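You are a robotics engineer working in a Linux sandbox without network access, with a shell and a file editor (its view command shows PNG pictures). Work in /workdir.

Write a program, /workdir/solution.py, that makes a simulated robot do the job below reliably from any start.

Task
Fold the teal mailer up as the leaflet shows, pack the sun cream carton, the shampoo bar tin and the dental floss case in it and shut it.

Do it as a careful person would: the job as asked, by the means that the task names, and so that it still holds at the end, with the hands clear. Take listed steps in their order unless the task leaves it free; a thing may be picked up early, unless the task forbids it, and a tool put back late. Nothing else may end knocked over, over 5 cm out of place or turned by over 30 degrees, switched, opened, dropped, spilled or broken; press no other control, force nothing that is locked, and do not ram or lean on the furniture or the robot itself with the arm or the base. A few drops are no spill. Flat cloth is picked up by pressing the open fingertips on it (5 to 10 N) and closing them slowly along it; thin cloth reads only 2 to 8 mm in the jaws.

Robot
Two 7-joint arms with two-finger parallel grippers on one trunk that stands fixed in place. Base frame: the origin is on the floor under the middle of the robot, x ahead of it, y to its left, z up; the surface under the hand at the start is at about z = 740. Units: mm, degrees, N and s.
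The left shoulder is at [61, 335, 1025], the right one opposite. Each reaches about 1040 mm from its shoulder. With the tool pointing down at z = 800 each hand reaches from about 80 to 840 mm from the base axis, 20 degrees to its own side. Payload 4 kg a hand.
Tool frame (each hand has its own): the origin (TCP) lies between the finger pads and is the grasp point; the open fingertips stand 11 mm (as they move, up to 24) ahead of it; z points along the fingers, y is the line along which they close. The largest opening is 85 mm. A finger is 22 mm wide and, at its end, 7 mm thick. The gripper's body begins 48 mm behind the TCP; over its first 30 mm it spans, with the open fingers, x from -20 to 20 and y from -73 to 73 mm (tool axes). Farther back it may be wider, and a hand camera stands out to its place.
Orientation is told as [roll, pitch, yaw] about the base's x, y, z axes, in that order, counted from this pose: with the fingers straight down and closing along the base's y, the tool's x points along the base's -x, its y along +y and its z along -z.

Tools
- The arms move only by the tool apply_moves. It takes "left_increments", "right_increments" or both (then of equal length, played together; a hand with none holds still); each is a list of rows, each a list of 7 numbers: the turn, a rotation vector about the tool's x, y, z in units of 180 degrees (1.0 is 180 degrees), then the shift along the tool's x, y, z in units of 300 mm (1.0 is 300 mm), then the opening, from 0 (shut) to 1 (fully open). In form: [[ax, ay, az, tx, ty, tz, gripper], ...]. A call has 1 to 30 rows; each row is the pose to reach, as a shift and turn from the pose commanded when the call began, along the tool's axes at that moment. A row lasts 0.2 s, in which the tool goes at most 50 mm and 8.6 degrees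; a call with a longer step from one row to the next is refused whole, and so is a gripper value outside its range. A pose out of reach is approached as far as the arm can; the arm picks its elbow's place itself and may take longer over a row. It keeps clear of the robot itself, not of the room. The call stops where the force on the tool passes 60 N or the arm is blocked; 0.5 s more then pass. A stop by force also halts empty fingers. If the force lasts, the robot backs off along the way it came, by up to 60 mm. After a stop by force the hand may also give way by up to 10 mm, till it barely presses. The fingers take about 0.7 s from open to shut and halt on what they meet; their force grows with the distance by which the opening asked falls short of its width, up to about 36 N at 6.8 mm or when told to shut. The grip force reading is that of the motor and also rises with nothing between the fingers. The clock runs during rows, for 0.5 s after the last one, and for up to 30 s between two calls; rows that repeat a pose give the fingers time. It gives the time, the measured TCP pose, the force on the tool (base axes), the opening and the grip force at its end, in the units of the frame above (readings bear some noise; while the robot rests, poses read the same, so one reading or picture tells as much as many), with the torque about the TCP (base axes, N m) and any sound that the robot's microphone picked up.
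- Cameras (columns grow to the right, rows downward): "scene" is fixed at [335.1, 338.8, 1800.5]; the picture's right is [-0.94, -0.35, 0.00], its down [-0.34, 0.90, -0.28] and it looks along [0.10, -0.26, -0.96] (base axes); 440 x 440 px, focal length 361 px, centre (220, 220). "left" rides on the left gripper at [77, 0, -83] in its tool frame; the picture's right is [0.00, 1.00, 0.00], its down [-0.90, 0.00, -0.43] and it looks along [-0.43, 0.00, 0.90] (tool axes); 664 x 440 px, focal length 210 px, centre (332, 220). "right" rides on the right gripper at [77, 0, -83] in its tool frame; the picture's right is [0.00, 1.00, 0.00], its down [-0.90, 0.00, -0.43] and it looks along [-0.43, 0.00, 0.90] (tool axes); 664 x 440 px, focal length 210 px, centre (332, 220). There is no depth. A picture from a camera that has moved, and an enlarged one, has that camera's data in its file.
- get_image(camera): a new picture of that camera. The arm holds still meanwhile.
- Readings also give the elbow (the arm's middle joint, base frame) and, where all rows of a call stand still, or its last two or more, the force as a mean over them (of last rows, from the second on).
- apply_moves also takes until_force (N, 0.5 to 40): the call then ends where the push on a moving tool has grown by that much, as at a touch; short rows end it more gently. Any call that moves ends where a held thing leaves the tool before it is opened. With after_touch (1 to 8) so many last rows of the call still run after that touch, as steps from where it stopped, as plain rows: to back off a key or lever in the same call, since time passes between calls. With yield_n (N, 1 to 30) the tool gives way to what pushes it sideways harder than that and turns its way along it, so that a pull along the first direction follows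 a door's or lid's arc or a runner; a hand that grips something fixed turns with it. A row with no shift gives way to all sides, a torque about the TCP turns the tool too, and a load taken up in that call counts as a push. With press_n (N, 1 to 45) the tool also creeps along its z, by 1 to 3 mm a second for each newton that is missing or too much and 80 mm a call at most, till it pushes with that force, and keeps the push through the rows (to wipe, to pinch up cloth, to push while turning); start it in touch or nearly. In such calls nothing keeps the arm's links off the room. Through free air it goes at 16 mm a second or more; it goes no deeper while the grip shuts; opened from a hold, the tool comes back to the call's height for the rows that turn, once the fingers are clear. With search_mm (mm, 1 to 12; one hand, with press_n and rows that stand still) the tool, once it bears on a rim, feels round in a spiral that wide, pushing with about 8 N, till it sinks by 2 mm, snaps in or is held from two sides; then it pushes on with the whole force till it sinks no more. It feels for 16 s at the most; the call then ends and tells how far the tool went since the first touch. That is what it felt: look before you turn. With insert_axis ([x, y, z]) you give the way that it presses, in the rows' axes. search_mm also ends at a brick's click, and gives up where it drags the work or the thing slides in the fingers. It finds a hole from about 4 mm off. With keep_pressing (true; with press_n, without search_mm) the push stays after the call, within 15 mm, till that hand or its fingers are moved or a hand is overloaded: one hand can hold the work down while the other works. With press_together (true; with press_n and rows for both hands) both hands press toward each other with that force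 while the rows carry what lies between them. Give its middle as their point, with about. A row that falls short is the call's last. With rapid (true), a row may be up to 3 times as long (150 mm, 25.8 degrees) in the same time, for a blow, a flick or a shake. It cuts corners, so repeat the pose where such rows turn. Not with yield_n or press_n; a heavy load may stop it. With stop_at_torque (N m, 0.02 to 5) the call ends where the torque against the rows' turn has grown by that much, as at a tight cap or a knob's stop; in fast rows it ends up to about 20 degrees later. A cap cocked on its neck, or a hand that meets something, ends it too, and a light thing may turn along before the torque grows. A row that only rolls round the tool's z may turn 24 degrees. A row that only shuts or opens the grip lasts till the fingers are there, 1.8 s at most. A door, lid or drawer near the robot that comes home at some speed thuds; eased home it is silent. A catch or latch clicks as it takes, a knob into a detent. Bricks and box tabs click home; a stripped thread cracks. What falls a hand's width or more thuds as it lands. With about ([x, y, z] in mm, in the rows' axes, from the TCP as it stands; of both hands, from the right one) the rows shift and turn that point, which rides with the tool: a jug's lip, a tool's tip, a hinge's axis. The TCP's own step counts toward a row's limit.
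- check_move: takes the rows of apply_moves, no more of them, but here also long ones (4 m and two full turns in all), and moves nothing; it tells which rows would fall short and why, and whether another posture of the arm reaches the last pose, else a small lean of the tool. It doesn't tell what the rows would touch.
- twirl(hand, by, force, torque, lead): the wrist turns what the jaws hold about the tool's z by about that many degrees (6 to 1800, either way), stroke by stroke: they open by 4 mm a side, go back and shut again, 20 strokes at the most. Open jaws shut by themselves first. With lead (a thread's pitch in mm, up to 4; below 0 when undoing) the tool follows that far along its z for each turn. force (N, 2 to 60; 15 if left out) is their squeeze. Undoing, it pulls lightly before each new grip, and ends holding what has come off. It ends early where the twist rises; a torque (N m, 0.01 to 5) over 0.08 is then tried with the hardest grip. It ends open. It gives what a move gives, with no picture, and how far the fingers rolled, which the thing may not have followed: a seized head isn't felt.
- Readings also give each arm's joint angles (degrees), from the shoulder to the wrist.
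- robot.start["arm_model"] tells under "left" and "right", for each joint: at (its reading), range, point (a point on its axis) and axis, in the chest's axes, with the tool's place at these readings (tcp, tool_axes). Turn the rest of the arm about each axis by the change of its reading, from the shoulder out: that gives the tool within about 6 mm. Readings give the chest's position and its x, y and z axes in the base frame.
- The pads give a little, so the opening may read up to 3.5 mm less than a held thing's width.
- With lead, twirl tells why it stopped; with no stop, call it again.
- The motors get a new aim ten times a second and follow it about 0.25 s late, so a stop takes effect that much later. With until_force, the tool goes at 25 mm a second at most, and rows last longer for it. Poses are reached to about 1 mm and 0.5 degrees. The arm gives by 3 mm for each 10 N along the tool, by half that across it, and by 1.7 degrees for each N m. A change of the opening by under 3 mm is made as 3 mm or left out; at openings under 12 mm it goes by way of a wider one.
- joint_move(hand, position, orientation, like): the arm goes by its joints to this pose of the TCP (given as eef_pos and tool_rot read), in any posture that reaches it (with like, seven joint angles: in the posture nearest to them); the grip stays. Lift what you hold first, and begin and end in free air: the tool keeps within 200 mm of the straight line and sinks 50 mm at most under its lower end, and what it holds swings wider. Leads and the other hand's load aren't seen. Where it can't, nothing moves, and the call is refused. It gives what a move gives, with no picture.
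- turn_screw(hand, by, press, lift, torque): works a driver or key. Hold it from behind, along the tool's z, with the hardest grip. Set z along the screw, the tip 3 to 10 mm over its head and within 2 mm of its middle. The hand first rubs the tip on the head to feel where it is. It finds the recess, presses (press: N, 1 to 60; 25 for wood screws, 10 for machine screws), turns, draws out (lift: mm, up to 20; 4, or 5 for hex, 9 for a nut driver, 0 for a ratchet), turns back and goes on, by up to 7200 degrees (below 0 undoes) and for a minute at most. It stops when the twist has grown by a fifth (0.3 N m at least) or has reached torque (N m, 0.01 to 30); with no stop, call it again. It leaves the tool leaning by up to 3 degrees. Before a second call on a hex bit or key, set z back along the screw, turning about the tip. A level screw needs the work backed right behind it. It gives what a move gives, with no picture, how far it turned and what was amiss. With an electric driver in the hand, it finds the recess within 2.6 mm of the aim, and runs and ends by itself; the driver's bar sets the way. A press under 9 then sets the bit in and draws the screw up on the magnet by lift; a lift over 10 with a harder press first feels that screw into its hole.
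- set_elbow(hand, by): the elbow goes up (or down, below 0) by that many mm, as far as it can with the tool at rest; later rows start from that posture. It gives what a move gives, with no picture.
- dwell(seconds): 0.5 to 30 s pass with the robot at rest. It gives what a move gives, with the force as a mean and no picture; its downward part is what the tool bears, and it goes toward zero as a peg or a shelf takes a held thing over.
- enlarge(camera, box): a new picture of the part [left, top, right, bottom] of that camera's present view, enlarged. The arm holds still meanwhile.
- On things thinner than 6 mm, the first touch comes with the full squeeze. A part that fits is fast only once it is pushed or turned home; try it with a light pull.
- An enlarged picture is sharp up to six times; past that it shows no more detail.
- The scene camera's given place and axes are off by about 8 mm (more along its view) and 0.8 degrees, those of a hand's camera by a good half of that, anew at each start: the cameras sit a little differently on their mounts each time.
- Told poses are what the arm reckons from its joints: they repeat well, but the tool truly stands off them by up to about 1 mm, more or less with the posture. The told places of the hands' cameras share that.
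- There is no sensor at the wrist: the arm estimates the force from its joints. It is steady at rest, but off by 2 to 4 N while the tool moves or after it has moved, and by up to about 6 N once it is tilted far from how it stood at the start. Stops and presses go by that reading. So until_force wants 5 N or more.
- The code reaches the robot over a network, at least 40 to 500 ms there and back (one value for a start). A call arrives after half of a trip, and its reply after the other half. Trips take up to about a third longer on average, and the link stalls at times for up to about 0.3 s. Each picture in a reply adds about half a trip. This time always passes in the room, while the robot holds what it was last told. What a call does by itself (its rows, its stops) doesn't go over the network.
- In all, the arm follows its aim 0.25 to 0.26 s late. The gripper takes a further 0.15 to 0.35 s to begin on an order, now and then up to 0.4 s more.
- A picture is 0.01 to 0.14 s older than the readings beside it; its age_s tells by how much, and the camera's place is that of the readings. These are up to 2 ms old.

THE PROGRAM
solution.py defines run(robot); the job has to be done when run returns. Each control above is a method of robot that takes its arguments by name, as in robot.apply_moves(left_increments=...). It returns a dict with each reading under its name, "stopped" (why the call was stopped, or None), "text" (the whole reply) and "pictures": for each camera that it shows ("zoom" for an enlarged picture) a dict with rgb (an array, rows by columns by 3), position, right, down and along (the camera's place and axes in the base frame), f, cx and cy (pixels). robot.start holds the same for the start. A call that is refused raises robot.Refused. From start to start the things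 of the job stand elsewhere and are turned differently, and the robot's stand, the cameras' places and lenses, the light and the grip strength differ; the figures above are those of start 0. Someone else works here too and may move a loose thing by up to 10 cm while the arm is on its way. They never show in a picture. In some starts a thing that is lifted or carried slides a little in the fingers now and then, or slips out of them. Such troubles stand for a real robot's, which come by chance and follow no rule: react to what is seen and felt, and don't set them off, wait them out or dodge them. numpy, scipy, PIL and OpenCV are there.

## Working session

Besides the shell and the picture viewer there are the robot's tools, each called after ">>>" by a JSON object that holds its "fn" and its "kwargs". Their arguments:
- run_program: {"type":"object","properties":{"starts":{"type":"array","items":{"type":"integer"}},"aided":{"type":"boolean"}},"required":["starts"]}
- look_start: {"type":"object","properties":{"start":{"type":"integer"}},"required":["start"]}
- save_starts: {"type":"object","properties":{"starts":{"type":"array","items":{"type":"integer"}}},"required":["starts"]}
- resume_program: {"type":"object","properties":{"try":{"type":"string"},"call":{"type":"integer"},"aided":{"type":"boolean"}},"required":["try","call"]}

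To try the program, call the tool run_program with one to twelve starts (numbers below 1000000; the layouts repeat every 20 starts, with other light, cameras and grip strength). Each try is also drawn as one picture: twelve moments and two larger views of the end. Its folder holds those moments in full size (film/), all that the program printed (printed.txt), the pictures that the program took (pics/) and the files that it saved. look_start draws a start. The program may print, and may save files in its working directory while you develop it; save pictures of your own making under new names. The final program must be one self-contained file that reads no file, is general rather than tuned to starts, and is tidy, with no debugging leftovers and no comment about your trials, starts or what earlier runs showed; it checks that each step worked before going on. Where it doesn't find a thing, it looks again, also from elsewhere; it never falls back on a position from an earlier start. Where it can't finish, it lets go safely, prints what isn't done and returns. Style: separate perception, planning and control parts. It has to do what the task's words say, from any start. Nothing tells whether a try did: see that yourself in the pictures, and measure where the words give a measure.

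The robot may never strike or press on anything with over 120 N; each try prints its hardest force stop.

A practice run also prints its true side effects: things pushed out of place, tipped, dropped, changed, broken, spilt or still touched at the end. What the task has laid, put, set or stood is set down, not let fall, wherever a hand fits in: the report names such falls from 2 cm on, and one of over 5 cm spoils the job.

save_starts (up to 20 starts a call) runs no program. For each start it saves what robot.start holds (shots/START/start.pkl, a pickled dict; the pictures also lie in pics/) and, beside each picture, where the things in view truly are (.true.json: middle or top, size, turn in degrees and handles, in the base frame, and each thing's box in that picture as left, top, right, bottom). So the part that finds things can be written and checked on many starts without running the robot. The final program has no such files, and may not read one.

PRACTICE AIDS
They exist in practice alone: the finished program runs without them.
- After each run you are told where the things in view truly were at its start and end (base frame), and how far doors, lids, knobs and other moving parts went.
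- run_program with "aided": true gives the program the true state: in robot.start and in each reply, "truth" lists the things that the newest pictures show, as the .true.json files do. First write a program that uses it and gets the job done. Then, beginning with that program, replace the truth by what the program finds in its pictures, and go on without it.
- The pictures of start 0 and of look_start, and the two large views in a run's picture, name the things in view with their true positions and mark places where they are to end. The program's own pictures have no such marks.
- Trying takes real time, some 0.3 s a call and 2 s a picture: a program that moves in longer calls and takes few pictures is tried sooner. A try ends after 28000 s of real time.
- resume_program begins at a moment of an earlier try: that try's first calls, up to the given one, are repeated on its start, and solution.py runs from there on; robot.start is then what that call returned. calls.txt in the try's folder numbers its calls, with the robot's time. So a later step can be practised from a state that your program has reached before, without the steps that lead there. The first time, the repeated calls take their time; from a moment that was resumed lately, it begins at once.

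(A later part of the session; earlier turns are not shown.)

>>> {"fn": "run_program", "kwargs": {"starts": [52,53,54,55,56,57,58,59,60,61], "aided": false}}

```text
start 52: the program ran to its end; ended at 589 s after 319 calls; force stops 0; side effects: none; picture: runs/070_start52/film.png
truly, at the start (base frame, mm): teal mailer middle [455.0, 180.0, 741.0], turned -68.0 degrees; sun cream carton middle [427.0, -193.0, 756.0], turned -80.0 degrees; teal mailer inside top [459.0, 181.0, 743.0], turned -68.0 degrees; shampoo bar tin middle [505.0, -171.0, 755.0], turned -91.0 degrees; dental floss case middle [592.0, -181.0, 754.0], turned -77.0 degrees; teal mailer back wall middle [551.0, 219.0, 741.0], turned to -0.0 degrees (shut 90.0, open 0.0); teal mailer left back ear middle [498.0, 343.0, 741.0], turned to 0.0 degrees (shut 90.0, open 0.0); teal mailer left outer wall middle [400.0, 314.0, 741.0], turned to 0.0 degrees (shut 90.0, open 0.0); teal mailer right back ear middle [601.0, 93.0, 741.0], turned to 0.0 degrees (shut 90.0, open 0.0); teal mailer lid middle [644.0, 258.0, 741.0], turned to 0.0 degrees (shut 90.0, open 0.0); toiletry board middle [511.0, -183.0, 745.0], turned -83.0 degrees; teal mailer front wall middle [360.0, 140.0, 741.0], turned to 0.0 degrees (shut 90.0, open 0.0); teal mailer right outer wall middle [510.0, 46.0, 741.0], turned to 0.0 degrees (shut 90.0, open 0.0); teal mailer left wall top middle [385.0, 351.0, 741.0], turned to 0.0 degrees (shut 90.0, open 0.0); teal mailer left lid wing middle [597.0, 373.0, 741.0], turned to 0.0 degrees (shut 90.0, open 0.0); teal mailer right wall top middle [526.0, 9.0, 741.0], turned to 0.0 degrees (shut 90.0, open 0.0)
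truly, at the end (base frame, mm): toiletry board middle [511.0, -183.0, 745.0], turned -83.0 degrees; teal mailer back wall middle [448.0, 205.0, 778.0], turned to 91.0 degrees (shut 90.0, open 0.0); teal mailer front wall middle [449.0, 73.0, 778.0], turned to 89.3 degrees (shut 90.0, open 0.0); teal mailer tuck flap middle [449.0, 76.0, 777.0], turned to 88.7 degrees (shut 90.0, open 0.0); teal mailer lid middle [449.0, 140.0, 812.0], turned to 91.0 degrees (shut 90.0, open 0.0); teal mailer right wall top middle [554.0, 141.0, 815.0], turned to 89.2 degrees (shut 90.0, open 0.0); teal mailer left wall top middle [343.0, 139.0, 814.0], turned to 91.9 degrees (shut 90.0, open 0.0); teal mailer left lid wing middle [351.0, 139.0, 785.0], turned to 89.2 degrees (shut 90.0, open 0.0); teal mailer right inner wall middle [550.0, 141.0, 779.0], turned to 90.3 degrees (shut 90.0, open 0.0); teal mailer left inner wall middle [347.0, 139.0, 778.0], turned to 87.5 degrees (shut 90.0, open 0.0); teal mailer right outer wall middle [557.0, 141.0, 778.0], turned to 89.6 degrees (shut 90.0, open 0.0); teal mailer left outer wall middle [340.0, 138.0, 778.0], turned to 89.6 degrees (shut 90.0, open 0.0)
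truly, parts that move: teal mailer back wall turns from 90 (shut) to 0 (open) degrees: -0 at the start, -0 to 139.2 on the way, 91 at the end; teal mailer left back ear turns from 90 (shut) to 0 (open) degrees: 0 at the start, -6.8 to 160.5 on the way, 89.6 at the end; teal mailer left outer wall turns from 90 (shut) to 0 (open) degrees: 0 at the start, -0.1 to 90.3 on the way, 89.6 at the end; teal mailer right back ear turns from 90 (shut) to 0 (open) degrees: 0 at the start, -0.7 to 159.3 on the way, 89.6 at the end; teal mailer lid turns from 90 (shut) to 0 (open) degrees: 0 at the start, -41.4 to 91 on the way, 91 at the end; teal mailer front wall turns from 90 (shut) to 0 (open) degrees: 0 at the start, 0 to 140.3 on the way, 89.3 at the end; teal mailer right outer wall turns from 90 (shut) to 0 (open) degrees: 0 at the start, -1.2 to 90.3 on the way, 89.6 at the end; teal mailer left wall top turns from 90 (shut) to 0 (open) degrees: 0 at the start, 0 to 99.7 on the way, 91.9 at the end
Could not lock the right wall: something is caught in the right fingers
The mailer is folded, packed and shut.

start 53: the program ran to its end; ended at 581 s after 288 calls; force stops 0; side effects: none; picture: runs/070_start53/film.png
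truly, at the start (base frame, mm): teal mailer middle [422.0, 194.0, 741.0], turned -64.0 degrees; sun cream carton middle [321.0, -169.0, 756.0], turned -87.0 degrees; teal mailer inside top [426.0, 196.0, 743.0], turned -64.0 degrees; shampoo bar tin middle [401.0, -157.0, 755.0], turned -98.0 degrees; dental floss case middle [486.0, -177.0, 754.0], turned -84.0 degrees; teal mailer back wall middle [515.0, 240.0, 741.0], turned to -0.0 degrees (shut 90.0, open 0.0); toiletry board middle [406.0, -169.0, 745.0], turned -90.0 degrees; teal mailer right back ear middle [573.0, 118.0, 741.0], turned to 0.0 degrees (shut 90.0, open 0.0); teal mailer lid middle [605.0, 285.0, 741.0], turned to 0.0 degrees (shut 90.0, open 0.0); teal mailer right outer wall middle [487.0, 64.0, 741.0], turned to 0.0 degrees (shut 90.0, open 0.0); teal mailer left back ear middle [453.0, 360.0, 741.0], turned to 0.0 degrees (shut 90.0, open 0.0); teal mailer right lid wing middle [661.0, 174.0, 741.0], turned to 0.0 degrees (shut 90.0, open 0.0); teal mailer left outer wall middle [358.0, 324.0, 741.0], turned to 0.0 degrees (shut 90.0, open 0.0); teal mailer front wall middle [330.0, 148.0, 741.0], turned to 0.0 degrees (shut 90.0, open 0.0); teal mailer right inner wall middle [522.0, -7.0, 741.0], turned to 0.0 degrees (shut 90.0, open 0.0); teal mailer right wall top middle [504.0, 29.0, 741.0], turned to 0.0 degrees (shut 90.0, open 0.0)
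truly, at the end (base frame, mm): toiletry board middle [406.0, -169.0, 745.0], turned -90.0 degrees; teal mailer front wall middle [450.0, 76.0, 778.0], turned to 89.3 degrees (shut 90.0, open 0.0); teal mailer back wall middle [450.0, 208.0, 778.0], turned to 91.0 degrees (shut 90.0, open 0.0); teal mailer tuck flap middle [450.0, 79.0, 777.0], turned to 88.7 degrees (shut 90.0, open 0.0); teal mailer lid middle [450.0, 143.0, 812.0], turned to 91.0 degrees (shut 90.0, open 0.0); teal mailer right wall top middle [555.0, 143.0, 815.0], turned to 89.9 degrees (shut 90.0, open 0.0); teal mailer left wall top middle [345.0, 142.0, 814.0], turned to 91.9 degrees (shut 90.0, open 0.0); teal mailer left lid wing middle [353.0, 143.0, 785.0], turned to 89.2 degrees (shut 90.0, open 0.0); teal mailer right inner wall middle [551.0, 143.0, 779.0], turned to 89.5 degrees (shut 90.0, open 0.0); teal mailer left inner wall middle [349.0, 142.0, 778.0], turned to 87.5 degrees (shut 90.0, open 0.0); teal mailer right outer wall middle [559.0, 143.0, 778.0], turned to 89.6 degrees (shut 90.0, open 0.0); teal mailer left outer wall middle [342.0, 142.0, 778.0], turned to 89.6 degrees (shut 90.0, open 0.0)
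truly, parts that move: teal mailer back wall turns from 90 (shut) to 0 (open) degrees: -0 at the start, -0 to 139.9 on the way, 91 at the end; teal mailer right back ear turns from 90 (shut) to 0 (open) degrees: 0 at the start, -0.7 to 159.6 on the way, 89.6 at the end; teal mailer lid turns from 90 (shut) to 0 (open) degrees: 0 at the start, -42.8 to 91 on the way, 91 at the end; teal mailer right outer wall turns from 90 (shut) to 0 (open) degrees: 0 at the start, -0.2 to 90.3 on the way, 89.6 at the end; teal mailer left back ear turns from 90 (shut) to 0 (open) degrees: 0 at the start, -8 to 159.7 on the way, 89.6 at the end; teal mailer right lid wing turns from 90 (shut) to 0 (open) degrees: 0 at the start, 0 to 165.4 on the way, 89.2 at the end; teal mailer left outer wall turns from 90 (shut) to 0 (open) degrees: 0 at the start, -0.1 to 90.3 on the way, 89.6 at the end; teal mailer front wall turns from 90 (shut) to 0 (open) degrees: 0 at the start, 0 to 142.4 on the way, 89.3 at the end
The mailer is folded, packed and shut.

start 54: the program ran to its end; ended at 551 s after 288 calls; force stops 0; side effects: none; picture: runs/070_start54/film.png
truly, at the start (base frame, mm): teal mailer middle [403.0, 198.0, 741.0], turned -63.0 degrees; sun cream carton middle [389.0, -203.0, 756.0], turned -76.0 degrees; teal mailer inside top [407.0, 200.0, 743.0], turned -63.0 degrees; shampoo bar tin middle [465.0, -176.0, 755.0], turned -87.0 degrees; dental floss case middle [552.0, -179.0, 754.0], turned -73.0 degrees; teal mailer back wall middle [495.0, 245.0, 741.0], turned to -0.0 degrees (shut 90.0, open 0.0); toiletry board middle [472.0, -186.0, 745.0], turned -79.0 degrees; teal mailer left back ear middle [432.0, 365.0, 741.0], turned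 to 0.0 degrees (shut 90.0, open 0.0); teal mailer lid middle [585.0, 291.0, 741.0], turned to 0.0 degrees (shut 90.0, open 0.0); teal mailer left lid wing middle [529.0, 403.0, 741.0], turned to 0.0 degrees (shut 90.0, open 0.0); teal mailer left outer wall middle [337.0, 327.0, 741.0], turned to 0.0 degrees (shut 90.0, open 0.0); teal mailer right back ear middle [555.0, 124.0, 741.0], turned to 0.0 degrees (shut 90.0, open 0.0); teal mailer right lid wing middle [643.0, 181.0, 741.0], turned to 0.0 degrees (shut 90.0, open 0.0); teal mailer left wall top middle [319.0, 363.0, 741.0], turned to 0.0 degrees (shut 90.0, open 0.0); teal mailer right outer wall middle [469.0, 69.0, 741.0], turned to 0.0 degrees (shut 90.0, open 0.0); teal mailer front wall middle [312.0, 151.0, 741.0], turned to 0.0 degrees (shut 90.0, open 0.0)
truly, at the end (base frame, mm): toiletry board middle [472.0, -186.0, 745.0], turned -79.0 degrees; teal mailer front wall middle [449.0, 73.0, 778.0], turned to 89.3 degrees (shut 90.0, open 0.0); teal mailer back wall middle [450.0, 206.0, 778.0], turned to 91.0 degrees (shut 90.0, open 0.0); teal mailer lid middle [450.0, 141.0, 812.0], turned to 91.1 degrees (shut 90.0, open 0.0); teal mailer left wall top middle [344.0, 141.0, 814.0], turned to 91.3 degrees (shut 90.0, open 0.0); teal mailer right wall top middle [555.0, 140.0, 815.0], turned to 89.6 degrees (shut 90.0, open 0.0); teal mailer left inner wall middle [348.0, 140.0, 778.0], turned to 88.1 degrees (shut 90.0, open 0.0); teal mailer right inner wall middle [551.0, 140.0, 779.0], turned to 89.8 degrees (shut 90.0, open 0.0); teal mailer left outer wall middle [341.0, 141.0, 778.0], turned to 89.6 degrees (shut 90.0, open 0.0); teal mailer right outer wall middle [558.0, 140.0, 778.0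], turned to 89.6 degrees (shut 90.0, open 0.0)
truly, parts that move: teal mailer back wall turns from 90 (shut) to 0 (open) degrees: -0 at the start, -0 to 141.5 on the way, 91 at the end; teal mailer left back ear turns from 90 (shut) to 0 (open) degrees: 0 at the start, -11.6 to 160.4 on the way, 89.6 at the end; teal mailer lid turns from 90 (shut) to 0 (open) degrees: 0 at the start, -45 to 91.1 on the way, 91.1 at the end; teal mailer left lid wing turns from 90 (shut) to 0 (open) degrees: 0 at the start, -1.1 to 165 on the way, 90.4 at the end; teal mailer left outer wall turns from 90 (shut) to 0 (open) degrees: 0 at the start, 0 to 90.3 on the way, 89.6 at the end; teal mailer right back ear turns from 90 (shut) to 0 (open) degrees: 0 at the start, -0.7 to 160.3 on the way, 89.6 at the end; teal mailer right lid wing turns from 90 (shut) to 0 (open) degrees: 0 at the start, -0.1 to 165.4 on the way, 89.2 at the end; teal mailer left wall top turns from 90 (shut) to 0 (open) degrees: 0 at the start, 0 to 98.5 on the way, 91.3 at the end
The mailer is folded, packed and shut.

start 55: the program ran to its end; ended at 614 s after 288 calls; force stops 0; side effects: none; picture: runs/070_start55/film.png
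truly, at the start (base frame, mm): teal mailer middle [387.0, 108.0, 741.0], turned -98.0 degrees; sun cream carton middle [500.0, -258.0, 756.0], turned -104.0 degrees; teal mailer inside top [391.0, 107.0, 743.0], turned -98.0 degrees; shampoo bar tin middle [580.0, -269.0, 755.0], turned -115.0 degrees; dental floss case middle [656.0, -313.0, 754.0], turned -101.0 degrees; teal mailer back wall middle [489.0, 93.0, 741.0], turned to -0.0 degrees (shut 90.0, open 0.0); teal mailer right back ear middle [468.0, -40.0, 741.0], turned to 0.0 degrees (shut 90.0, open 0.0); teal mailer lid middle [589.0, 78.0, 741.0], turned to -0.0 degrees (shut 90.0, open 0.0); toiletry board middle [582.0, -282.0, 745.0], turned -107.0 degrees; teal mailer right outer wall middle [366.0, -35.0, 741.0], turned to 0.0 degrees (shut 90.0, open 0.0); teal mailer left back ear middle [508.0, 227.0, 741.0], turned to 0.0 degrees (shut 90.0, open 0.0); teal mailer front wall middle [286.0, 123.0, 741.0], turned to 0.0 degrees (shut 90.0, open 0.0); teal mailer left outer wall middle [408.0, 251.0, 741.0], turned to 0.0 degrees (shut 90.0, open 0.0); teal mailer right lid wing middle [572.0, -45.0, 741.0], turned to 0.0 degrees (shut 90.0, open 0.0); teal mailer right wall top middle [360.0, -75.0, 741.0], turned to 0.0 degrees (shut 90.0, open 0.0); teal mailer left lid wing middle [608.0, 201.0, 741.0], turned to 0.0 degrees (shut 90.0, open 0.0)
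truly, at the end (base frame, mm): teal mailer front wall middle [449.0, 72.0, 778.0], turned to 89.3 degrees (shut 90.0, open 0.0); teal mailer back wall middle [449.0, 204.0, 778.0], turned to 91.0 degrees (shut 90.0, open 0.0); teal mailer lid middle [449.0, 139.0, 812.0], turned to 91.0 degrees (shut 90.0, open 0.0); teal mailer left wall top middle [344.0, 138.0, 814.0], turned to 91.3 degrees (shut 90.0, open 0.0); teal mailer right wall top middle [554.0, 139.0, 815.0], turned to 88.6 degrees (shut 90.0, open 0.0); toiletry board middle [582.0, -282.0, 745.0], turned -107.0 degrees; teal mailer left lid wing middle [352.0, 139.0, 785.0], turned to 91.0 degrees (shut 90.0, open 0.0); teal mailer right inner wall middle [550.0, 139.0, 779.0], turned to 90.8 degrees (shut 90.0, open 0.0); teal mailer left inner wall middle [348.0, 138.0, 778.0], turned to 88.2 degrees (shut 90.0, open 0.0); teal mailer left outer wall middle [341.0, 138.0, 778.0], turned to 89.6 degrees (shut 90.0, open 0.0); teal mailer right outer wall middle [558.0, 139.0, 778.0], turned to 89.6 degrees (shut 90.0, open 0.0)
truly, parts that move: teal mailer back wall turns from 90 (shut) to 0 (open) degrees: -0 at the start, -0 to 138.8 on the way, 91 at the end; teal mailer right back ear turns from 90 (shut) to 0 (open) degrees: 0 at the start, -0.7 to 158 on the way, 89.6 at the end; teal mailer lid turns from 90 (shut) to 0 (open) degrees: -0 at the start, -42.3 to 91 on the way, 91 at the end; teal mailer right outer wall turns from 90 (shut) to 0 (open) degrees: 0 at the start, -0.1 to 90.3 on the way, 89.6 at the end; teal mailer left back ear turns from 90 (shut) to 0 (open) degrees: 0 at the start, -6.5 to 158.7 on the way, 89.6 at the end; teal mailer front wall turns from 90 (shut)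 to 0 (open) degrees: 0 at the start, 0 to 141.2 on the way, 89.3 at the end; teal mailer left outer wall turns from 90 (shut) to 0 (open) degrees: 0 at the start, 0 to 90.3 on the way, 89.6 at the end; teal mailer right lid wing turns from 90 (shut) to 0 (open) degrees: 0 at the start, 0 to 166.1 on the way, 89.4 at the end
The mailer is folded, packed and shut.

start 56: the program ran to its end; ended at 721 s after 345 calls; force stops 0; side effects: none; picture: runs/070_start56/film.png
truly, at the start (base frame, mm): teal mailer middle [391.0, 260.0, 741.0], turned -99.0 degrees; sun cream carton middle [580.0, -227.0, 756.0], turned 2.0 degrees; teal mailer inside top [395.0, 259.0, 743.0], turned -99.0 degrees; shampoo bar tin middle [570.0, -147.0, 755.0], turned -9.0 degrees; dental floss case middle [592.0, -62.0, 754.0], turned 5.0 degrees; teal mailer left back ear middle [513.0, 377.0, 741.0], turned to 0.0 degrees (shut 90.0, open 0.0); teal mailer left lid wing middle [614.0, 349.0, 741.0], turned to 0.0 degrees (shut 90.0, open 0.0); teal mailer back wall middle [493.0, 243.0, 741.0], turned to -0.0 degrees (shut 90.0, open 0.0); teal mailer lid middle [593.0, 227.0, 741.0], turned to -0.0 degrees (shut 90.0, open 0.0); teal mailer left outer wall middle [415.0, 403.0, 741.0], turned to 0.0 degrees (shut 90.0, open 0.0); teal mailer left wall top middle [421.0, 442.0, 741.0], turned to 0.0 degrees (shut 90.0, open 0.0); teal mailer tuck flap middle [689.0, 211.0, 741.0], turned to -0.0 degrees (shut 90.0, open 0.0); teal mailer left inner wall middle [427.0, 481.0, 741.0], turned to 0.0 degrees (shut 90.0, open 0.0); teal mailer right lid wing middle [573.0, 104.0, 741.0], turned to 0.0 degrees (shut 90.0, open 0.0); teal mailer right back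 ear middle [469.0, 110.0, 741.0], turned to 0.0 degrees (shut 90.0, open 0.0); teal mailer left front ear middle [313.0, 410.0, 741.0], turned to -0.0 degrees (shut 90.0, open 0.0)
truly, at the end (base frame, mm): teal mailer back wall middle [450.0, 210.0, 778.0], turned to 90.8 degrees (shut 90.0, open 0.0); teal mailer front wall middle [450.0, 77.0, 778.0], turned to 89.4 degrees (shut 90.0, open 0.0); toiletry board middle [582.0, -142.0, 745.0], turned -1.0 degrees; teal mailer lid middle [450.0, 144.0, 812.0], turned to 91.3 degrees (shut 90.0, open 0.0); teal mailer left wall top middle [344.0, 143.0, 814.0], turned to 91.0 degrees (shut 90.0, open 0.0); teal mailer right wall top middle [555.0, 144.0, 815.0], turned to 89.4 degrees (shut 90.0, open 0.0); teal mailer left lid wing middle [352.0, 144.0, 785.0], turned to 89.2 degrees (shut 90.0, open 0.0); teal mailer left inner wall middle [348.0, 143.0, 778.0], turned to 88.4 degrees (shut 90.0, open 0.0); teal mailer right inner wall middle [551.0, 144.0, 779.0], turned to 90.0 degrees (shut 90.0, open 0.0); teal mailer left outer wall middle [341.0, 143.0, 778.0], turned to 89.6 degrees (shut 90.0, open 0.0); teal mailer right outer wall middle [558.0, 144.0, 778.0], turned to 89.6 degrees (shut 90.0, open 0.0)
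truly, parts that move: teal mailer left back ear turns from 90 (shut) to 0 (open) degrees: 0 at the start, -5.8 to 159.3 on the way, 89.6 at the end; teal mailer left lid wing turns from 90 (shut) to 0 (open) degrees: 0 at the start, -0.4 to 164.6 on the way, 89.2 at the end; teal mailer back wall turns from 90 (shut) to 0 (open) degrees: -0 at the start, -0 to 138.4 on the way, 90.8 at the end; teal mailer lid turns from 90 (shut) to 0 (open) degrees: -0 at the start, -41.3 to 91.3 on the way, 91.3 at the end; teal mailer left outer wall turns from 90 (shut) to 0 (open) degrees: 0 at the start, 0 to 90.3 on the way, 89.6 at the end; teal mailer left wall top turns from 90 (shut) to 0 (open) degrees: 0 at the start, 0 to 99.6 on the way, 91 at the end; teal mailer tuck flap turns from 90 (shut) to 0 (open) degrees: -0 at the start, -0 to 111.5 on the way, 88.4 at the end; teal mailer left inner wall turns from 90 (shut) to 0 (open) degrees: 0 at the start, 0 to 108.6 on the way, 88.4 at the end
Could not lock the right wall: something is caught in the right fingers
Could not shut the lid: it does not look right
The mailer is folded, packed and shut.

start 57: the program ran to its end; ended at 581 s after 305 calls; force stops 0; side effects: none; picture: runs/070_start57/film.png
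truly, at the start (base frame, mm): teal mailer middle [421.0, 118.0, 741.0], turned -103.0 degrees; sun cream carton middle [472.0, -238.0, 756.0], turned -85.0 degrees; teal mailer inside top [425.0, 117.0, 743.0], turned -103.0 degrees; shampoo bar tin middle [552.0, -223.0, 755.0], turned -96.0 degrees; dental floss case middle [637.0, -240.0, 754.0], turned -82.0 degrees; toiletry board middle [557.0, -235.0, 745.0], turned -88.0 degrees; teal mailer back wall middle [521.0, 94.0, 741.0], turned to -0.0 degrees (shut 90.0, open 0.0); teal mailer front wall middle [321.0, 142.0, 741.0], turned to 0.0 degrees (shut 90.0, open 0.0); teal mailer left outer wall middle [455.0, 259.0, 741.0], turned to 0.0 degrees (shut 90.0, open 0.0); teal mailer left back ear middle [551.0, 226.0, 741.0], turned to 0.0 degrees (shut 90.0, open 0.0); teal mailer right outer wall middle [388.0, -23.0, 741.0], turned to 0.0 degrees (shut 90.0, open 0.0); teal mailer right back ear middle [489.0, -37.0, 741.0], turned to 0.0 degrees (shut 90.0, open 0.0); teal mailer left front ear middle [353.0, 273.0, 741.0], turned to -0.0 degrees (shut 90.0, open 0.0); teal mailer left wall top middle [464.0, 298.0, 741.0], turned to 0.0 degrees (shut 90.0, open 0.0); teal mailer lid middle [620.0, 71.0, 741.0], turned to -0.0 degrees (shut 90.0, open 0.0); teal mailer right front ear middle [291.0, 10.0, 741.0], turned to -0.0 degrees (shut 90.0, open 0.0)
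truly, at the end (base frame, mm): teal mailer back wall middle [448.0, 207.0, 778.0], turned to 91.0 degrees (shut 90.0, open 0.0); teal mailer front wall middle [447.0, 74.0, 778.0], turned to 89.3 degrees (shut 90.0, open 0.0); teal mailer tuck flap middle [447.0, 77.0, 777.0], turned to 88.7 degrees (shut 90.0, open 0.0); toiletry board middle [557.0, -235.0, 745.0], turned -88.0 degrees; teal mailer lid middle [447.0, 141.0, 812.0], turned to 91.0 degrees (shut 90.0, open 0.0); teal mailer left wall top middle [342.0, 141.0, 814.0], turned to 91.9 degrees (shut 90.0, open 0.0); teal mailer right wall top middle [553.0, 141.0, 815.0], turned to 89.4 degrees (shut 90.0, open 0.0); teal mailer left lid wing middle [350.0, 142.0, 785.0], turned to 89.2 degrees (shut 90.0, open 0.0); teal mailer left inner wall middle [346.0, 141.0, 778.0], turned to 87.5 degrees (shut 90.0, open 0.0); teal mailer right inner wall middle [549.0, 141.0, 779.0], turned to 90.0 degrees (shut 90.0, open 0.0); teal mailer left outer wall middle [339.0, 141.0, 778.0], turned to 89.6 degrees (shut 90.0, open 0.0); teal mailer right outer wall middle [556.0, 141.0, 778.0], turned to 89.6 degrees (shut 90.0, open 0.0)
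truly, parts that move: teal mailer back wall turns from 90 (shut) to 0 (open) degrees: -0 at the start, -0 to 139.5 on the way, 91 at the end; teal mailer front wall turns from 90 (shut) to 0 (open) degrees: 0 at the start, 0 to 140.5 on the way, 89.3 at the end; teal mailer left outer wall turns from 90 (shut) to 0 (open) degrees: 0 at the start, 0 to 90.3 on the way, 89.6 at the end; teal mailer left back ear turns from 90 (shut) to 0 (open) degrees: 0 at the start, -7.3 to 161.2 on the way, 89.6 at the end; teal mailer right outer wall turns from 90 (shut) to 0 (open) degrees: 0 at the start, -1 to 90.3 on the way, 89.6 at the end; teal mailer right back ear turns from 90 (shut) to 0 (open) degrees: 0 at the start, -0.7 to 159.6 on the way, 89.6 at the end; teal mailer left front ear turns from 90 (shut) to 0 (open) degrees: -0 at the start, -11.3 to 160.9 on the way, 89.6 at the end; teal mailer left wall top turns from 90 (shut) to 0 (open) degrees: 0 at the start, 0 to 98.9 on the way, 91.9 at the end
Could not pack the sun cream carton: stopped in row 6 (right hand): the held thing left the tool; the commanded pose is now the measured one
The mailer is folded, packed and shut.

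start 58: the program ran to its end; ended at 559 s after 287 calls; force stops 0; side effects: none; picture: runs/070_start58/film.png
truly, at the start (base frame, mm): teal mailer middle [443.0, 238.0, 741.0], turned -84.0 degrees; sun cream carton middle [475.0, -141.0, 756.0], turned -86.0 degrees; teal mailer inside top [447.0, 238.0, 743.0], turned -84.0 degrees; shampoo bar tin middle [555.0, -128.0, 755.0], turned -97.0 degrees; dental floss case middle [640.0, -147.0, 754.0], turned -83.0 degrees; toiletry board middle [560.0, -140.0, 745.0], turned -89.0 degrees; teal mailer back wall middle [545.0, 248.0, 741.0], turned to -0.0 degrees (shut 90.0, open 0.0); teal mailer right inner wall middle [464.0, 15.0, 741.0], turned to 0.0 degrees (shut 90.0, open 0.0); teal mailer left outer wall middle [429.0, 382.0, 741.0], turned to 0.0 degrees (shut 90.0, open 0.0); teal mailer left back ear middle [531.0, 382.0, 741.0], turned to 0.0 degrees (shut 90.0, open 0.0); teal mailer front wall middle [340.0, 228.0, 741.0], turned to 0.0 degrees (shut 90.0, open 0.0); teal mailer left wall top middle [425.0, 422.0, 741.0], turned to 0.0 degrees (shut 90.0, open 0.0); teal mailer right wall top middle [461.0, 54.0, 741.0], turned to 0.0 degrees (shut 90.0, open 0.0); teal mailer left front ear middle [329.0, 363.0, 741.0], turned to -0.0 degrees (shut 90.0, open 0.0); teal mailer lid middle [646.0, 258.0, 741.0], turned to 0.0 degrees (shut 90.0, open 0.0); teal mailer right outer wall middle [457.0, 94.0, 741.0], turned to 0.0 degrees (shut 90.0, open 0.0)
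truly, at the end (base frame, mm): teal mailer middle [448.0, 141.0, 741.0], turned 0.0 degrees; toiletry board middle [560.0, -140.0, 745.0], turned -89.0 degrees; teal mailer back wall middle [448.0, 207.0, 778.0], turned to 90.9 degrees (shut 90.0, open 0.0); teal mailer front wall middle [449.0, 74.0, 778.0], turned to 89.3 degrees (shut 90.0, open 0.0); teal mailer lid middle [448.0, 142.0, 812.0], turned to 91.1 degrees (shut 90.0, open 0.0); teal mailer right wall top middle [553.0, 142.0, 815.0], turned to 88.8 degrees (shut 90.0, open 0.0); teal mailer left wall top middle [343.0, 140.0, 815.0], turned to 90.1 degrees (shut 90.0, open 0.0); teal mailer right inner wall middle [550.0, 142.0, 779.0], turned to 90.6 degrees (shut 90.0, open 0.0); teal mailer left inner wall middle [347.0, 140.0, 779.0], turned to 89.4 degrees (shut 90.0, open 0.0); teal mailer right outer wall middle [557.0, 142.0, 778.0], turned to 89.6 degrees (shut 90.0, open 0.0); teal mailer left outer wall middle [340.0, 140.0, 778.0], turned to 89.6 degrees (shut 90.0, open 0.0)
truly, parts that move: teal mailer back wall turns from 90 (shut) to 0 (open) degrees: -0 at the start, -0 to 140 on the way, 90.9 at the end; teal mailer right inner wall turns from 90 (shut) to 0 (open) degrees: 0 at the start, 0 to 109.4 on the way, 90.6 at the end; teal mailer left outer wall turns from 90 (shut) to 0 (open) degrees: 0 at the start, 0 to 90.3 on the way, 89.6 at the end; teal mailer left back ear turns from 90 (shut) to 0 (open) degrees: 0 at the start, -8.2 to 163.4 on the way, 89.6 at the end; teal mailer front wall turns from 90 (shut) to 0 (open) degrees: 0 at the start, 0 to 139.4 on the way, 89.3 at the end; teal mailer left wall top turns from 90 (shut) to 0 (open) degrees: 0 at the start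, 0 to 98.1 on the way, 90.1 at the end; teal mailer right wall top turns from 90 (shut) to 0 (open) degrees: 0 at the start, 0 to 98.2 on the way, 88.8 at the end; teal mailer left front ear turns from 90 (shut) to 0 (open) degrees: -0 at the start, -9 to 160.9 on the way, 89.6 at the end
The mailer is folded, packed and shut.

start 59: the program ran to its end; ended at 655 s after 351 calls; force stops 0; side effects: none; picture: runs/070_start59/film.png
truly, at the start (base frame, mm): teal mailer middle [391.0, 73.0, 741.0], turned -109.0 degrees; sun cream carton middle [428.0, -271.0, 756.0], turned -96.0 degrees; teal mailer inside top [395.0, 71.0, 743.0], turned -109.0 degrees; shampoo bar tin middle [508.0, -272.0, 755.0], turned -107.0 degrees; dental floss case middle [589.0, -305.0, 754.0], turned -93.0 degrees; teal mailer back wall middle [489.0, 40.0, 741.0], turned to -0.0 degrees (shut 90.0, open 0.0); toiletry board middle [511.0, -284.0, 745.0], turned -99.0 degrees; teal mailer left back ear middle [531.0, 168.0, 741.0], turned to 0.0 degrees (shut 90.0, open 0.0); teal mailer lid middle [585.0, 8.0, 741.0], turned to 0.0 degrees (shut 90.0, open 0.0); teal mailer right back ear middle [445.0, -88.0, 741.0], turned to 0.0 degrees (shut 90.0, open 0.0); teal mailer left outer wall middle [438.0, 210.0, 741.0], turned to 0.0 degrees (shut 90.0, open 0.0); teal mailer right outer wall middle [345.0, -65.0, 741.0], turned to 0.0 degrees (shut 90.0, open 0.0); teal mailer front wall middle [294.0, 106.0, 741.0], turned to 0.0 degrees (shut 90.0, open 0.0); teal mailer left lid wing middle [626.0, 125.0, 741.0], turned to 0.0 degrees (shut 90.0, open 0.0); teal mailer right lid wing middle [546.0, -111.0, 741.0], turned to 0.0 degrees (shut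 90.0, open 0.0); teal mailer left wall top middle [450.0, 248.0, 741.0], turned to 0.0 degrees (shut 90.0, open 0.0)
truly, at the end (base frame, mm): teal mailer back wall middle [446.0, 207.0, 778.0], turned to 91.0 degrees (shut 90.0, open 0.0); teal mailer front wall middle [448.0, 74.0, 778.0], turned to 89.3 degrees (shut 90.0, open 0.0); teal mailer tuck flap middle [448.0, 77.0, 777.0], turned to 88.7 degrees (shut 90.0, open 0.0); teal mailer lid middle [447.0, 141.0, 812.0], turned to 91.0 degrees (shut 90.0, open 0.0); toiletry board middle [514.0, -285.0, 745.0], turned -100.0 degrees; teal mailer right wall top middle [553.0, 143.0, 815.0], turned to 89.3 degrees (shut 90.0, open 0.0); teal mailer left wall top middle [342.0, 140.0, 814.0], turned to 92.5 degrees (shut 90.0, open 0.0); teal mailer right inner wall middle [549.0, 143.0, 779.0], turned to 90.1 degrees (shut 90.0, open 0.0); teal mailer left inner wall middle [346.0, 140.0, 778.0], turned to 86.9 degrees (shut 90.0, open 0.0); teal mailer right outer wall middle [556.0, 143.0, 778.0], turned to 89.6 degrees (shut 90.0, open 0.0); teal mailer left outer wall middle [339.0, 140.0, 778.0], turned to 89.6 degrees (shut 90.0, open 0.0)
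truly, parts that move: teal mailer back wall turns from 90 (shut) to 0 (open) degrees: -0 at the start, -0 to 140.3 on the way, 91 at the end; teal mailer left back ear turns from 90 (shut) to 0 (open) degrees: 0 at the start, -8.8 to 160.3 on the way, 89.6 at the end; teal mailer lid turns from 90 (shut) to 0 (open) degrees: 0 at the start, -43.6 to 91 on the way, 91 at the end; teal mailer right back ear turns from 90 (shut) to 0 (open) degrees: 0 at the start, -0.7 to 158.7 on the way, 89.6 at the end; teal mailer left outer wall turns from 90 (shut) to 0 (open) degrees: 0 at the start, 0 to 90.3 on the way, 89.6 at the end; teal mailer right outer wall turns from 90 (shut) to 0 (open) degrees: 0 at the start, -1 to 90.3 on the way, 89.6 at the end; teal mailer front wall turns from 90 (shut) to 0 (open) degrees: 0 at the start, 0 to 143 on the way, 89.3 at the end; teal mailer left lid wing turns from 90 (shut) to 0 (open) degrees: 0 at the start, -0.4 to 168 on the way, 89.2 at the end
Could not lock the left wall: something is caught in the left fingers
Could not pack the shampoo bar tin: stopped in row 2 (right hand): the held thing left the tool; the commanded pose is now the measured one
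Could not pack the dental floss case: stopped in row 12 (right hand): the held thing left the tool; the commanded pose is now the measured one
The mailer is folded, packed and shut.

start 60: the program ran to its end; ended at 583 s after 289 calls; force stops 0; side effects: none; picture: runs/070_start60/film.png
truly, at the start (base frame, mm): teal mailer middle [354.0, 146.0, 741.0], turned -99.0 degrees; sun cream carton middle [333.0, -232.0, 756.0], turned -76.0 degrees; teal mailer inside top [358.0, 145.0, 743.0], turned -99.0 degrees; shampoo bar tin middle [410.0, -205.0, 755.0], turned -87.0 degrees; dental floss case middle [497.0, -209.0, 754.0], turned -73.0 degrees; teal mailer back wall middle [456.0, 130.0, 741.0], turned to -0.0 degrees (shut 90.0, open 0.0); teal mailer lid middle [557.0, 114.0, 741.0], turned to 0.0 degrees (shut 90.0, open 0.0); teal mailer left lid wing middle [576.0, 237.0, 741.0], turned to 0.0 degrees (shut 90.0, open 0.0); teal mailer left back ear middle [476.0, 264.0, 741.0], turned to 0.0 degrees (shut 90.0, open 0.0); teal mailer tuck flap middle [653.0, 100.0, 741.0], turned to -0.0 degrees (shut 90.0, open 0.0); teal mailer left outer wall middle [377.0, 289.0, 741.0], turned to 0.0 degrees (shut 90.0, open 0.0); teal mailer right lid wing middle [538.0, -9.0, 741.0], turned to 0.0 degrees (shut 90.0, open 0.0); teal mailer right back ear middle [435.0, -3.0, 741.0], turned to 0.0 degrees (shut 90.0, open 0.0); toiletry board middle [417.0, -216.0, 745.0], turned -79.0 degrees; teal mailer left wall top middle [383.0, 328.0, 741.0], turned to 0.0 degrees (shut 90.0, open 0.0); teal mailer left inner wall middle [389.0, 367.0, 741.0], turned to 0.0 degrees (shut 90.0, open 0.0)
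truly, at the end (base frame, mm): toiletry board middle [417.0, -216.0, 745.0], turned -79.0 degrees; teal mailer back wall middle [448.0, 204.0, 778.0], turned to 91.0 degrees (shut 90.0, open 0.0); teal mailer front wall middle [450.0, 71.0, 778.0], turned to 89.3 degrees (shut 90.0, open 0.0); teal mailer tuck flap middle [450.0, 74.0, 777.0], turned to 88.6 degrees (shut 90.0, open 0.0); teal mailer lid middle [449.0, 138.0, 812.0], turned to 91.0 degrees (shut 90.0, open 0.0); teal mailer right wall top middle [554.0, 139.0, 815.0], turned to 89.1 degrees (shut 90.0, open 0.0); teal mailer left wall top middle [344.0, 137.0, 814.0], turned to 90.9 degrees (shut 90.0, open 0.0); teal mailer left lid wing middle [351.0, 138.0, 785.0], turned to 89.2 degrees (shut 90.0, open 0.0); teal mailer right inner wall middle [550.0, 139.0, 779.0], turned to 90.3 degrees (shut 90.0, open 0.0); teal mailer left inner wall middle [347.0, 137.0, 778.0], turned to 88.6 degrees (shut 90.0, open 0.0); teal mailer right outer wall middle [557.0, 139.0, 778.0], turned to 89.6 degrees (shut 90.0, open 0.0); teal mailer left outer wall middle [340.0, 137.0, 778.0], turned to 89.6 degrees (shut 90.0, open 0.0); mailer leaflet middle [844.0, 245.0, 873.0], turned -92.0 degrees
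truly, parts that move: teal mailer back wall turns from 90 (shut) to 0 (open) degrees: -0 at the start, -0 to 140.4 on the way, 91 at the end; teal mailer lid turns from 90 (shut) to 0 (open) degrees: 0 at the start, -43.5 to 91 on the way, 91 at the end; teal mailer left lid wing turns from 90 (shut) to 0 (open) degrees: 0 at the start, -1.1 to 165.3 on the way, 89.2 at the end; teal mailer left back ear turns from 90 (shut) to 0 (open) degrees: 0 at the start, -9.1 to 160.4 on the way, 89.6 at the end; teal mailer tuck flap turns from 90 (shut) to 0 (open) degrees: -0 at the start, -0 to 111.5 on the way, 88.6 at the end; teal mailer left outer wall turns from 90 (shut) to 0 (open) degrees: 0 at the start, 0 to 90.3 on the way, 89.6 at the end; teal mailer right lid wing turns from 90 (shut) to 0 (open) degrees: 0 at the start, 0 to 167 on the way, 89.3 at the end; teal mailer right back ear turns from 90 (shut) to 0 (open) degrees: 0 at the start, -0.8 to 159.9 on the way, 89.6 at the end
The mailer is folded, packed and shut.

start 61: the program ran to its end; ended at 629 s after 302 calls; force stops 0; side effects: none; picture: runs/070_start61/film.png
truly, at the start (base frame, mm): teal mailer middle [427.0, 112.0, 741.0], turned -105.0 degrees; sun cream carton middle [396.0, -327.0, 756.0], turned -70.0 degrees; teal mailer inside top [431.0, 111.0, 743.0], turned -105.0 degrees; shampoo bar tin middle [469.0, -292.0, 755.0], turned -81.0 degrees; dental floss case middle [556.0, -286.0, 754.0], turned -67.0 degrees; teal mailer back wall middle [527.0, 86.0, 741.0], turned to -0.0 degrees (shut 90.0, open 0.0); toiletry board middle [477.0, -302.0, 745.0], turned -73.0 degrees; teal mailer left back ear middle [560.0, 216.0, 741.0], turned to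 0.0 degrees (shut 90.0, open 0.0); teal mailer left outer wall middle [464.0, 252.0, 741.0], turned to 0.0 degrees (shut 90.0, open 0.0); teal mailer lid middle [625.0, 59.0, 741.0], turned to 0.0 degrees (shut 90.0, open 0.0); teal mailer left lid wing middle [657.0, 180.0, 741.0], turned to 0.0 degrees (shut 90.0, open 0.0); teal mailer left wall top middle [475.0, 291.0, 741.0], turned to 0.0 degrees (shut 90.0, open 0.0); teal mailer left inner wall middle [485.0, 329.0, 741.0], turned to 0.0 degrees (shut 90.0, open 0.0); teal mailer right back ear middle [491.0, -45.0, 741.0], turned to 0.0 degrees (shut 90.0, open 0.0); teal mailer front wall middle [328.0, 139.0, 741.0], turned to 0.0 degrees (shut 90.0, open 0.0); teal mailer left front ear middle [363.0, 269.0, 741.0], turned to -0.0 degrees (shut 90.0, open 0.0)
truly, at the end (base frame, mm): teal mailer front wall middle [450.0, 72.0, 778.0], turned to 89.3 degrees (shut 90.0, open 0.0); teal mailer back wall middle [450.0, 205.0, 778.0], turned to 91.0 degrees (shut 90.0, open 0.0); teal mailer tuck flap middle [450.0, 75.0, 777.0], turned to 88.7 degrees (shut 90.0, open 0.0); teal mailer lid middle [450.0, 139.0, 812.0], turned to 91.0 degrees (shut 90.0, open 0.0); toiletry board middle [477.0, -302.0, 745.0], turned -73.0 degrees; teal mailer left wall top middle [345.0, 139.0, 815.0], turned to 90.2 degrees (shut 90.0, open 0.0); teal mailer right wall top middle [555.0, 139.0, 815.0], turned to 89.8 degrees (shut 90.0, open 0.0); teal mailer left lid wing middle [353.0, 140.0, 785.0], turned to 89.3 degrees (shut 90.0, open 0.0); teal mailer left inner wall middle [349.0, 139.0, 778.0], turned to 89.3 degrees (shut 90.0, open 0.0); teal mailer right inner wall middle [551.0, 139.0, 779.0], turned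 to 89.6 degrees (shut 90.0, open 0.0); teal mailer left outer wall middle [341.0, 139.0, 778.0], turned to 89.6 degrees (shut 90.0, open 0.0); teal mailer right outer wall middle [559.0, 139.0, 778.0], turned to 89.6 degrees (shut 90.0, open 0.0)
truly, parts that move: teal mailer back wall turns from 90 (shut) to 0 (open) degrees: -0 at the start, -0.1 to 140.6 on the way, 91 at the end; teal mailer left back ear turns from 90 (shut) to 0 (open) degrees: 0 at the start, -9.5 to 159.9 on the way, 89.6 at the end; teal mailer left outer wall turns from 90 (shut) to 0 (open) degrees: 0 at the start, -0.1 to 90.3 on the way, 89.6 at the end; teal mailer lid turns from 90 (shut) to 0 (open) degrees: 0 at the start, -44.2 to 91 on the way, 91 at the end; teal mailer left lid wing turns from 90 (shut) to 0 (open) degrees: 0 at the start, -1.3 to 166 on the way, 89.3 at the end; teal mailer left wall top turns from 90 (shut) to 0 (open) degrees: 0 at the start, -0.1 to 99.7 on the way, 90.2 at the end; teal mailer left inner wall turns from 90 (shut) to 0 (open) degrees: 0 at the start, 0 to 109.2 on the way, 89.3 at the end; teal mailer right back ear turns from 90 (shut) to 0 (open) degrees: 0 at the start, -0.8 to 160.1 on the way, 89.6 at the end
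Could not pack the dental floss case: the fingers missed it
The mailer is folded, packed and shut.
```

```bash
cd /workdir; md5sum solution.py; wc -l solution.py; ls; ls -d */070* 2>/dev/null; ls tries 2>/dev/null | tail -20
```

```text
8b721e01f199793e18a1259195246552  solution.py
1649 solution.py
dev
pics
runs
shots
solution.py
src
start0
runs/070_start52
runs/070_start53
runs/070_start54
runs/070_start55
runs/070_start56
runs/070_start57
runs/070_start58
runs/070_start59
runs/070_start60
runs/070_start61
```

```bash
cd /workdir/runs/070_start56; ls; ls film; ls pics | head -80; cat printed.txt; python3 -c "
from PIL import Image
import glob
for f in sorted(glob.glob('*.png'))+sorted(glob.glob('film/*'))[:20]:
    print(f, Image.open(f).size)
"
```

```text
calls.txt
film
film.png
pics
printed.txt
solution.py
00_0s.png
01_28s.png
02_64s.png
03_89s.png
04_118s.png
05_170s.png
06_214s.png
07_308s.png
08_382s.png
09_474s.png
10_656s.png
11_721s.png
000_left.json
000_left.png
000_right.json
000_right.png
000_scene.json
000_scene.png
005_left.json
005_left.png
008_left.json
008_left.png
010_left.json
010_left.png
013_right.json
013_right.png
016_right.json
016_right.png
018_right.json
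018_right.png
022_left.json
022_left.png
023_right.json
023_right.png
034_left.json
034_left.png
035_right.json
035_right.png
051_left.json
051_left.png
052_right.json
052_right.png
057_left.json
057_left.png
076_left.json
076_left.png
091_left.json
091_left.png
094_left.json
094_left.png
099_left.json
099_left.png
100_right.json
100_right.png
117_right.json
117_right.png
127_right.json
127_right.png
131_left.json
131_left.png
132_right.json
132_right.png
160_left.json
160_left.png
161_right.json
161_right.png
188_left.json
188_left.png
189_right.json
189_right.png
195_left.json
195_left.png
203_left.json
203_left.png
212_left.json
212_left.png
228_left.json
228_left.png
232_left.json
232_left.png
236_left.json
236_left.png
237_right.json
237_right.png
239_right.json
239_right.png
241_right.json
241_right.png
243_right.json
243_right.png
250_left.json
250_left.png
Could not lock the right wall: something is caught in the right fingers
Could not shut the lid: it does not look right
The mailer is folded, packed and shut.
film.png (1280, 1000)
film/00_0s.png (640, 400)
film/01_28s.png (640, 400)
film/02_64s.png (640, 400)
film/03_89s.png (640, 400)
film/04_118s.png (640, 400)
film/05_170s.png (640, 400)
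film/06_214s.png (640, 400)
film/07_308s.png (640, 400)
film/08_382s.png (640, 400)
film/09_474s.png (640, 400)
film/10_656s.png (640, 400)
film/11_721s.png (640, 400)
```

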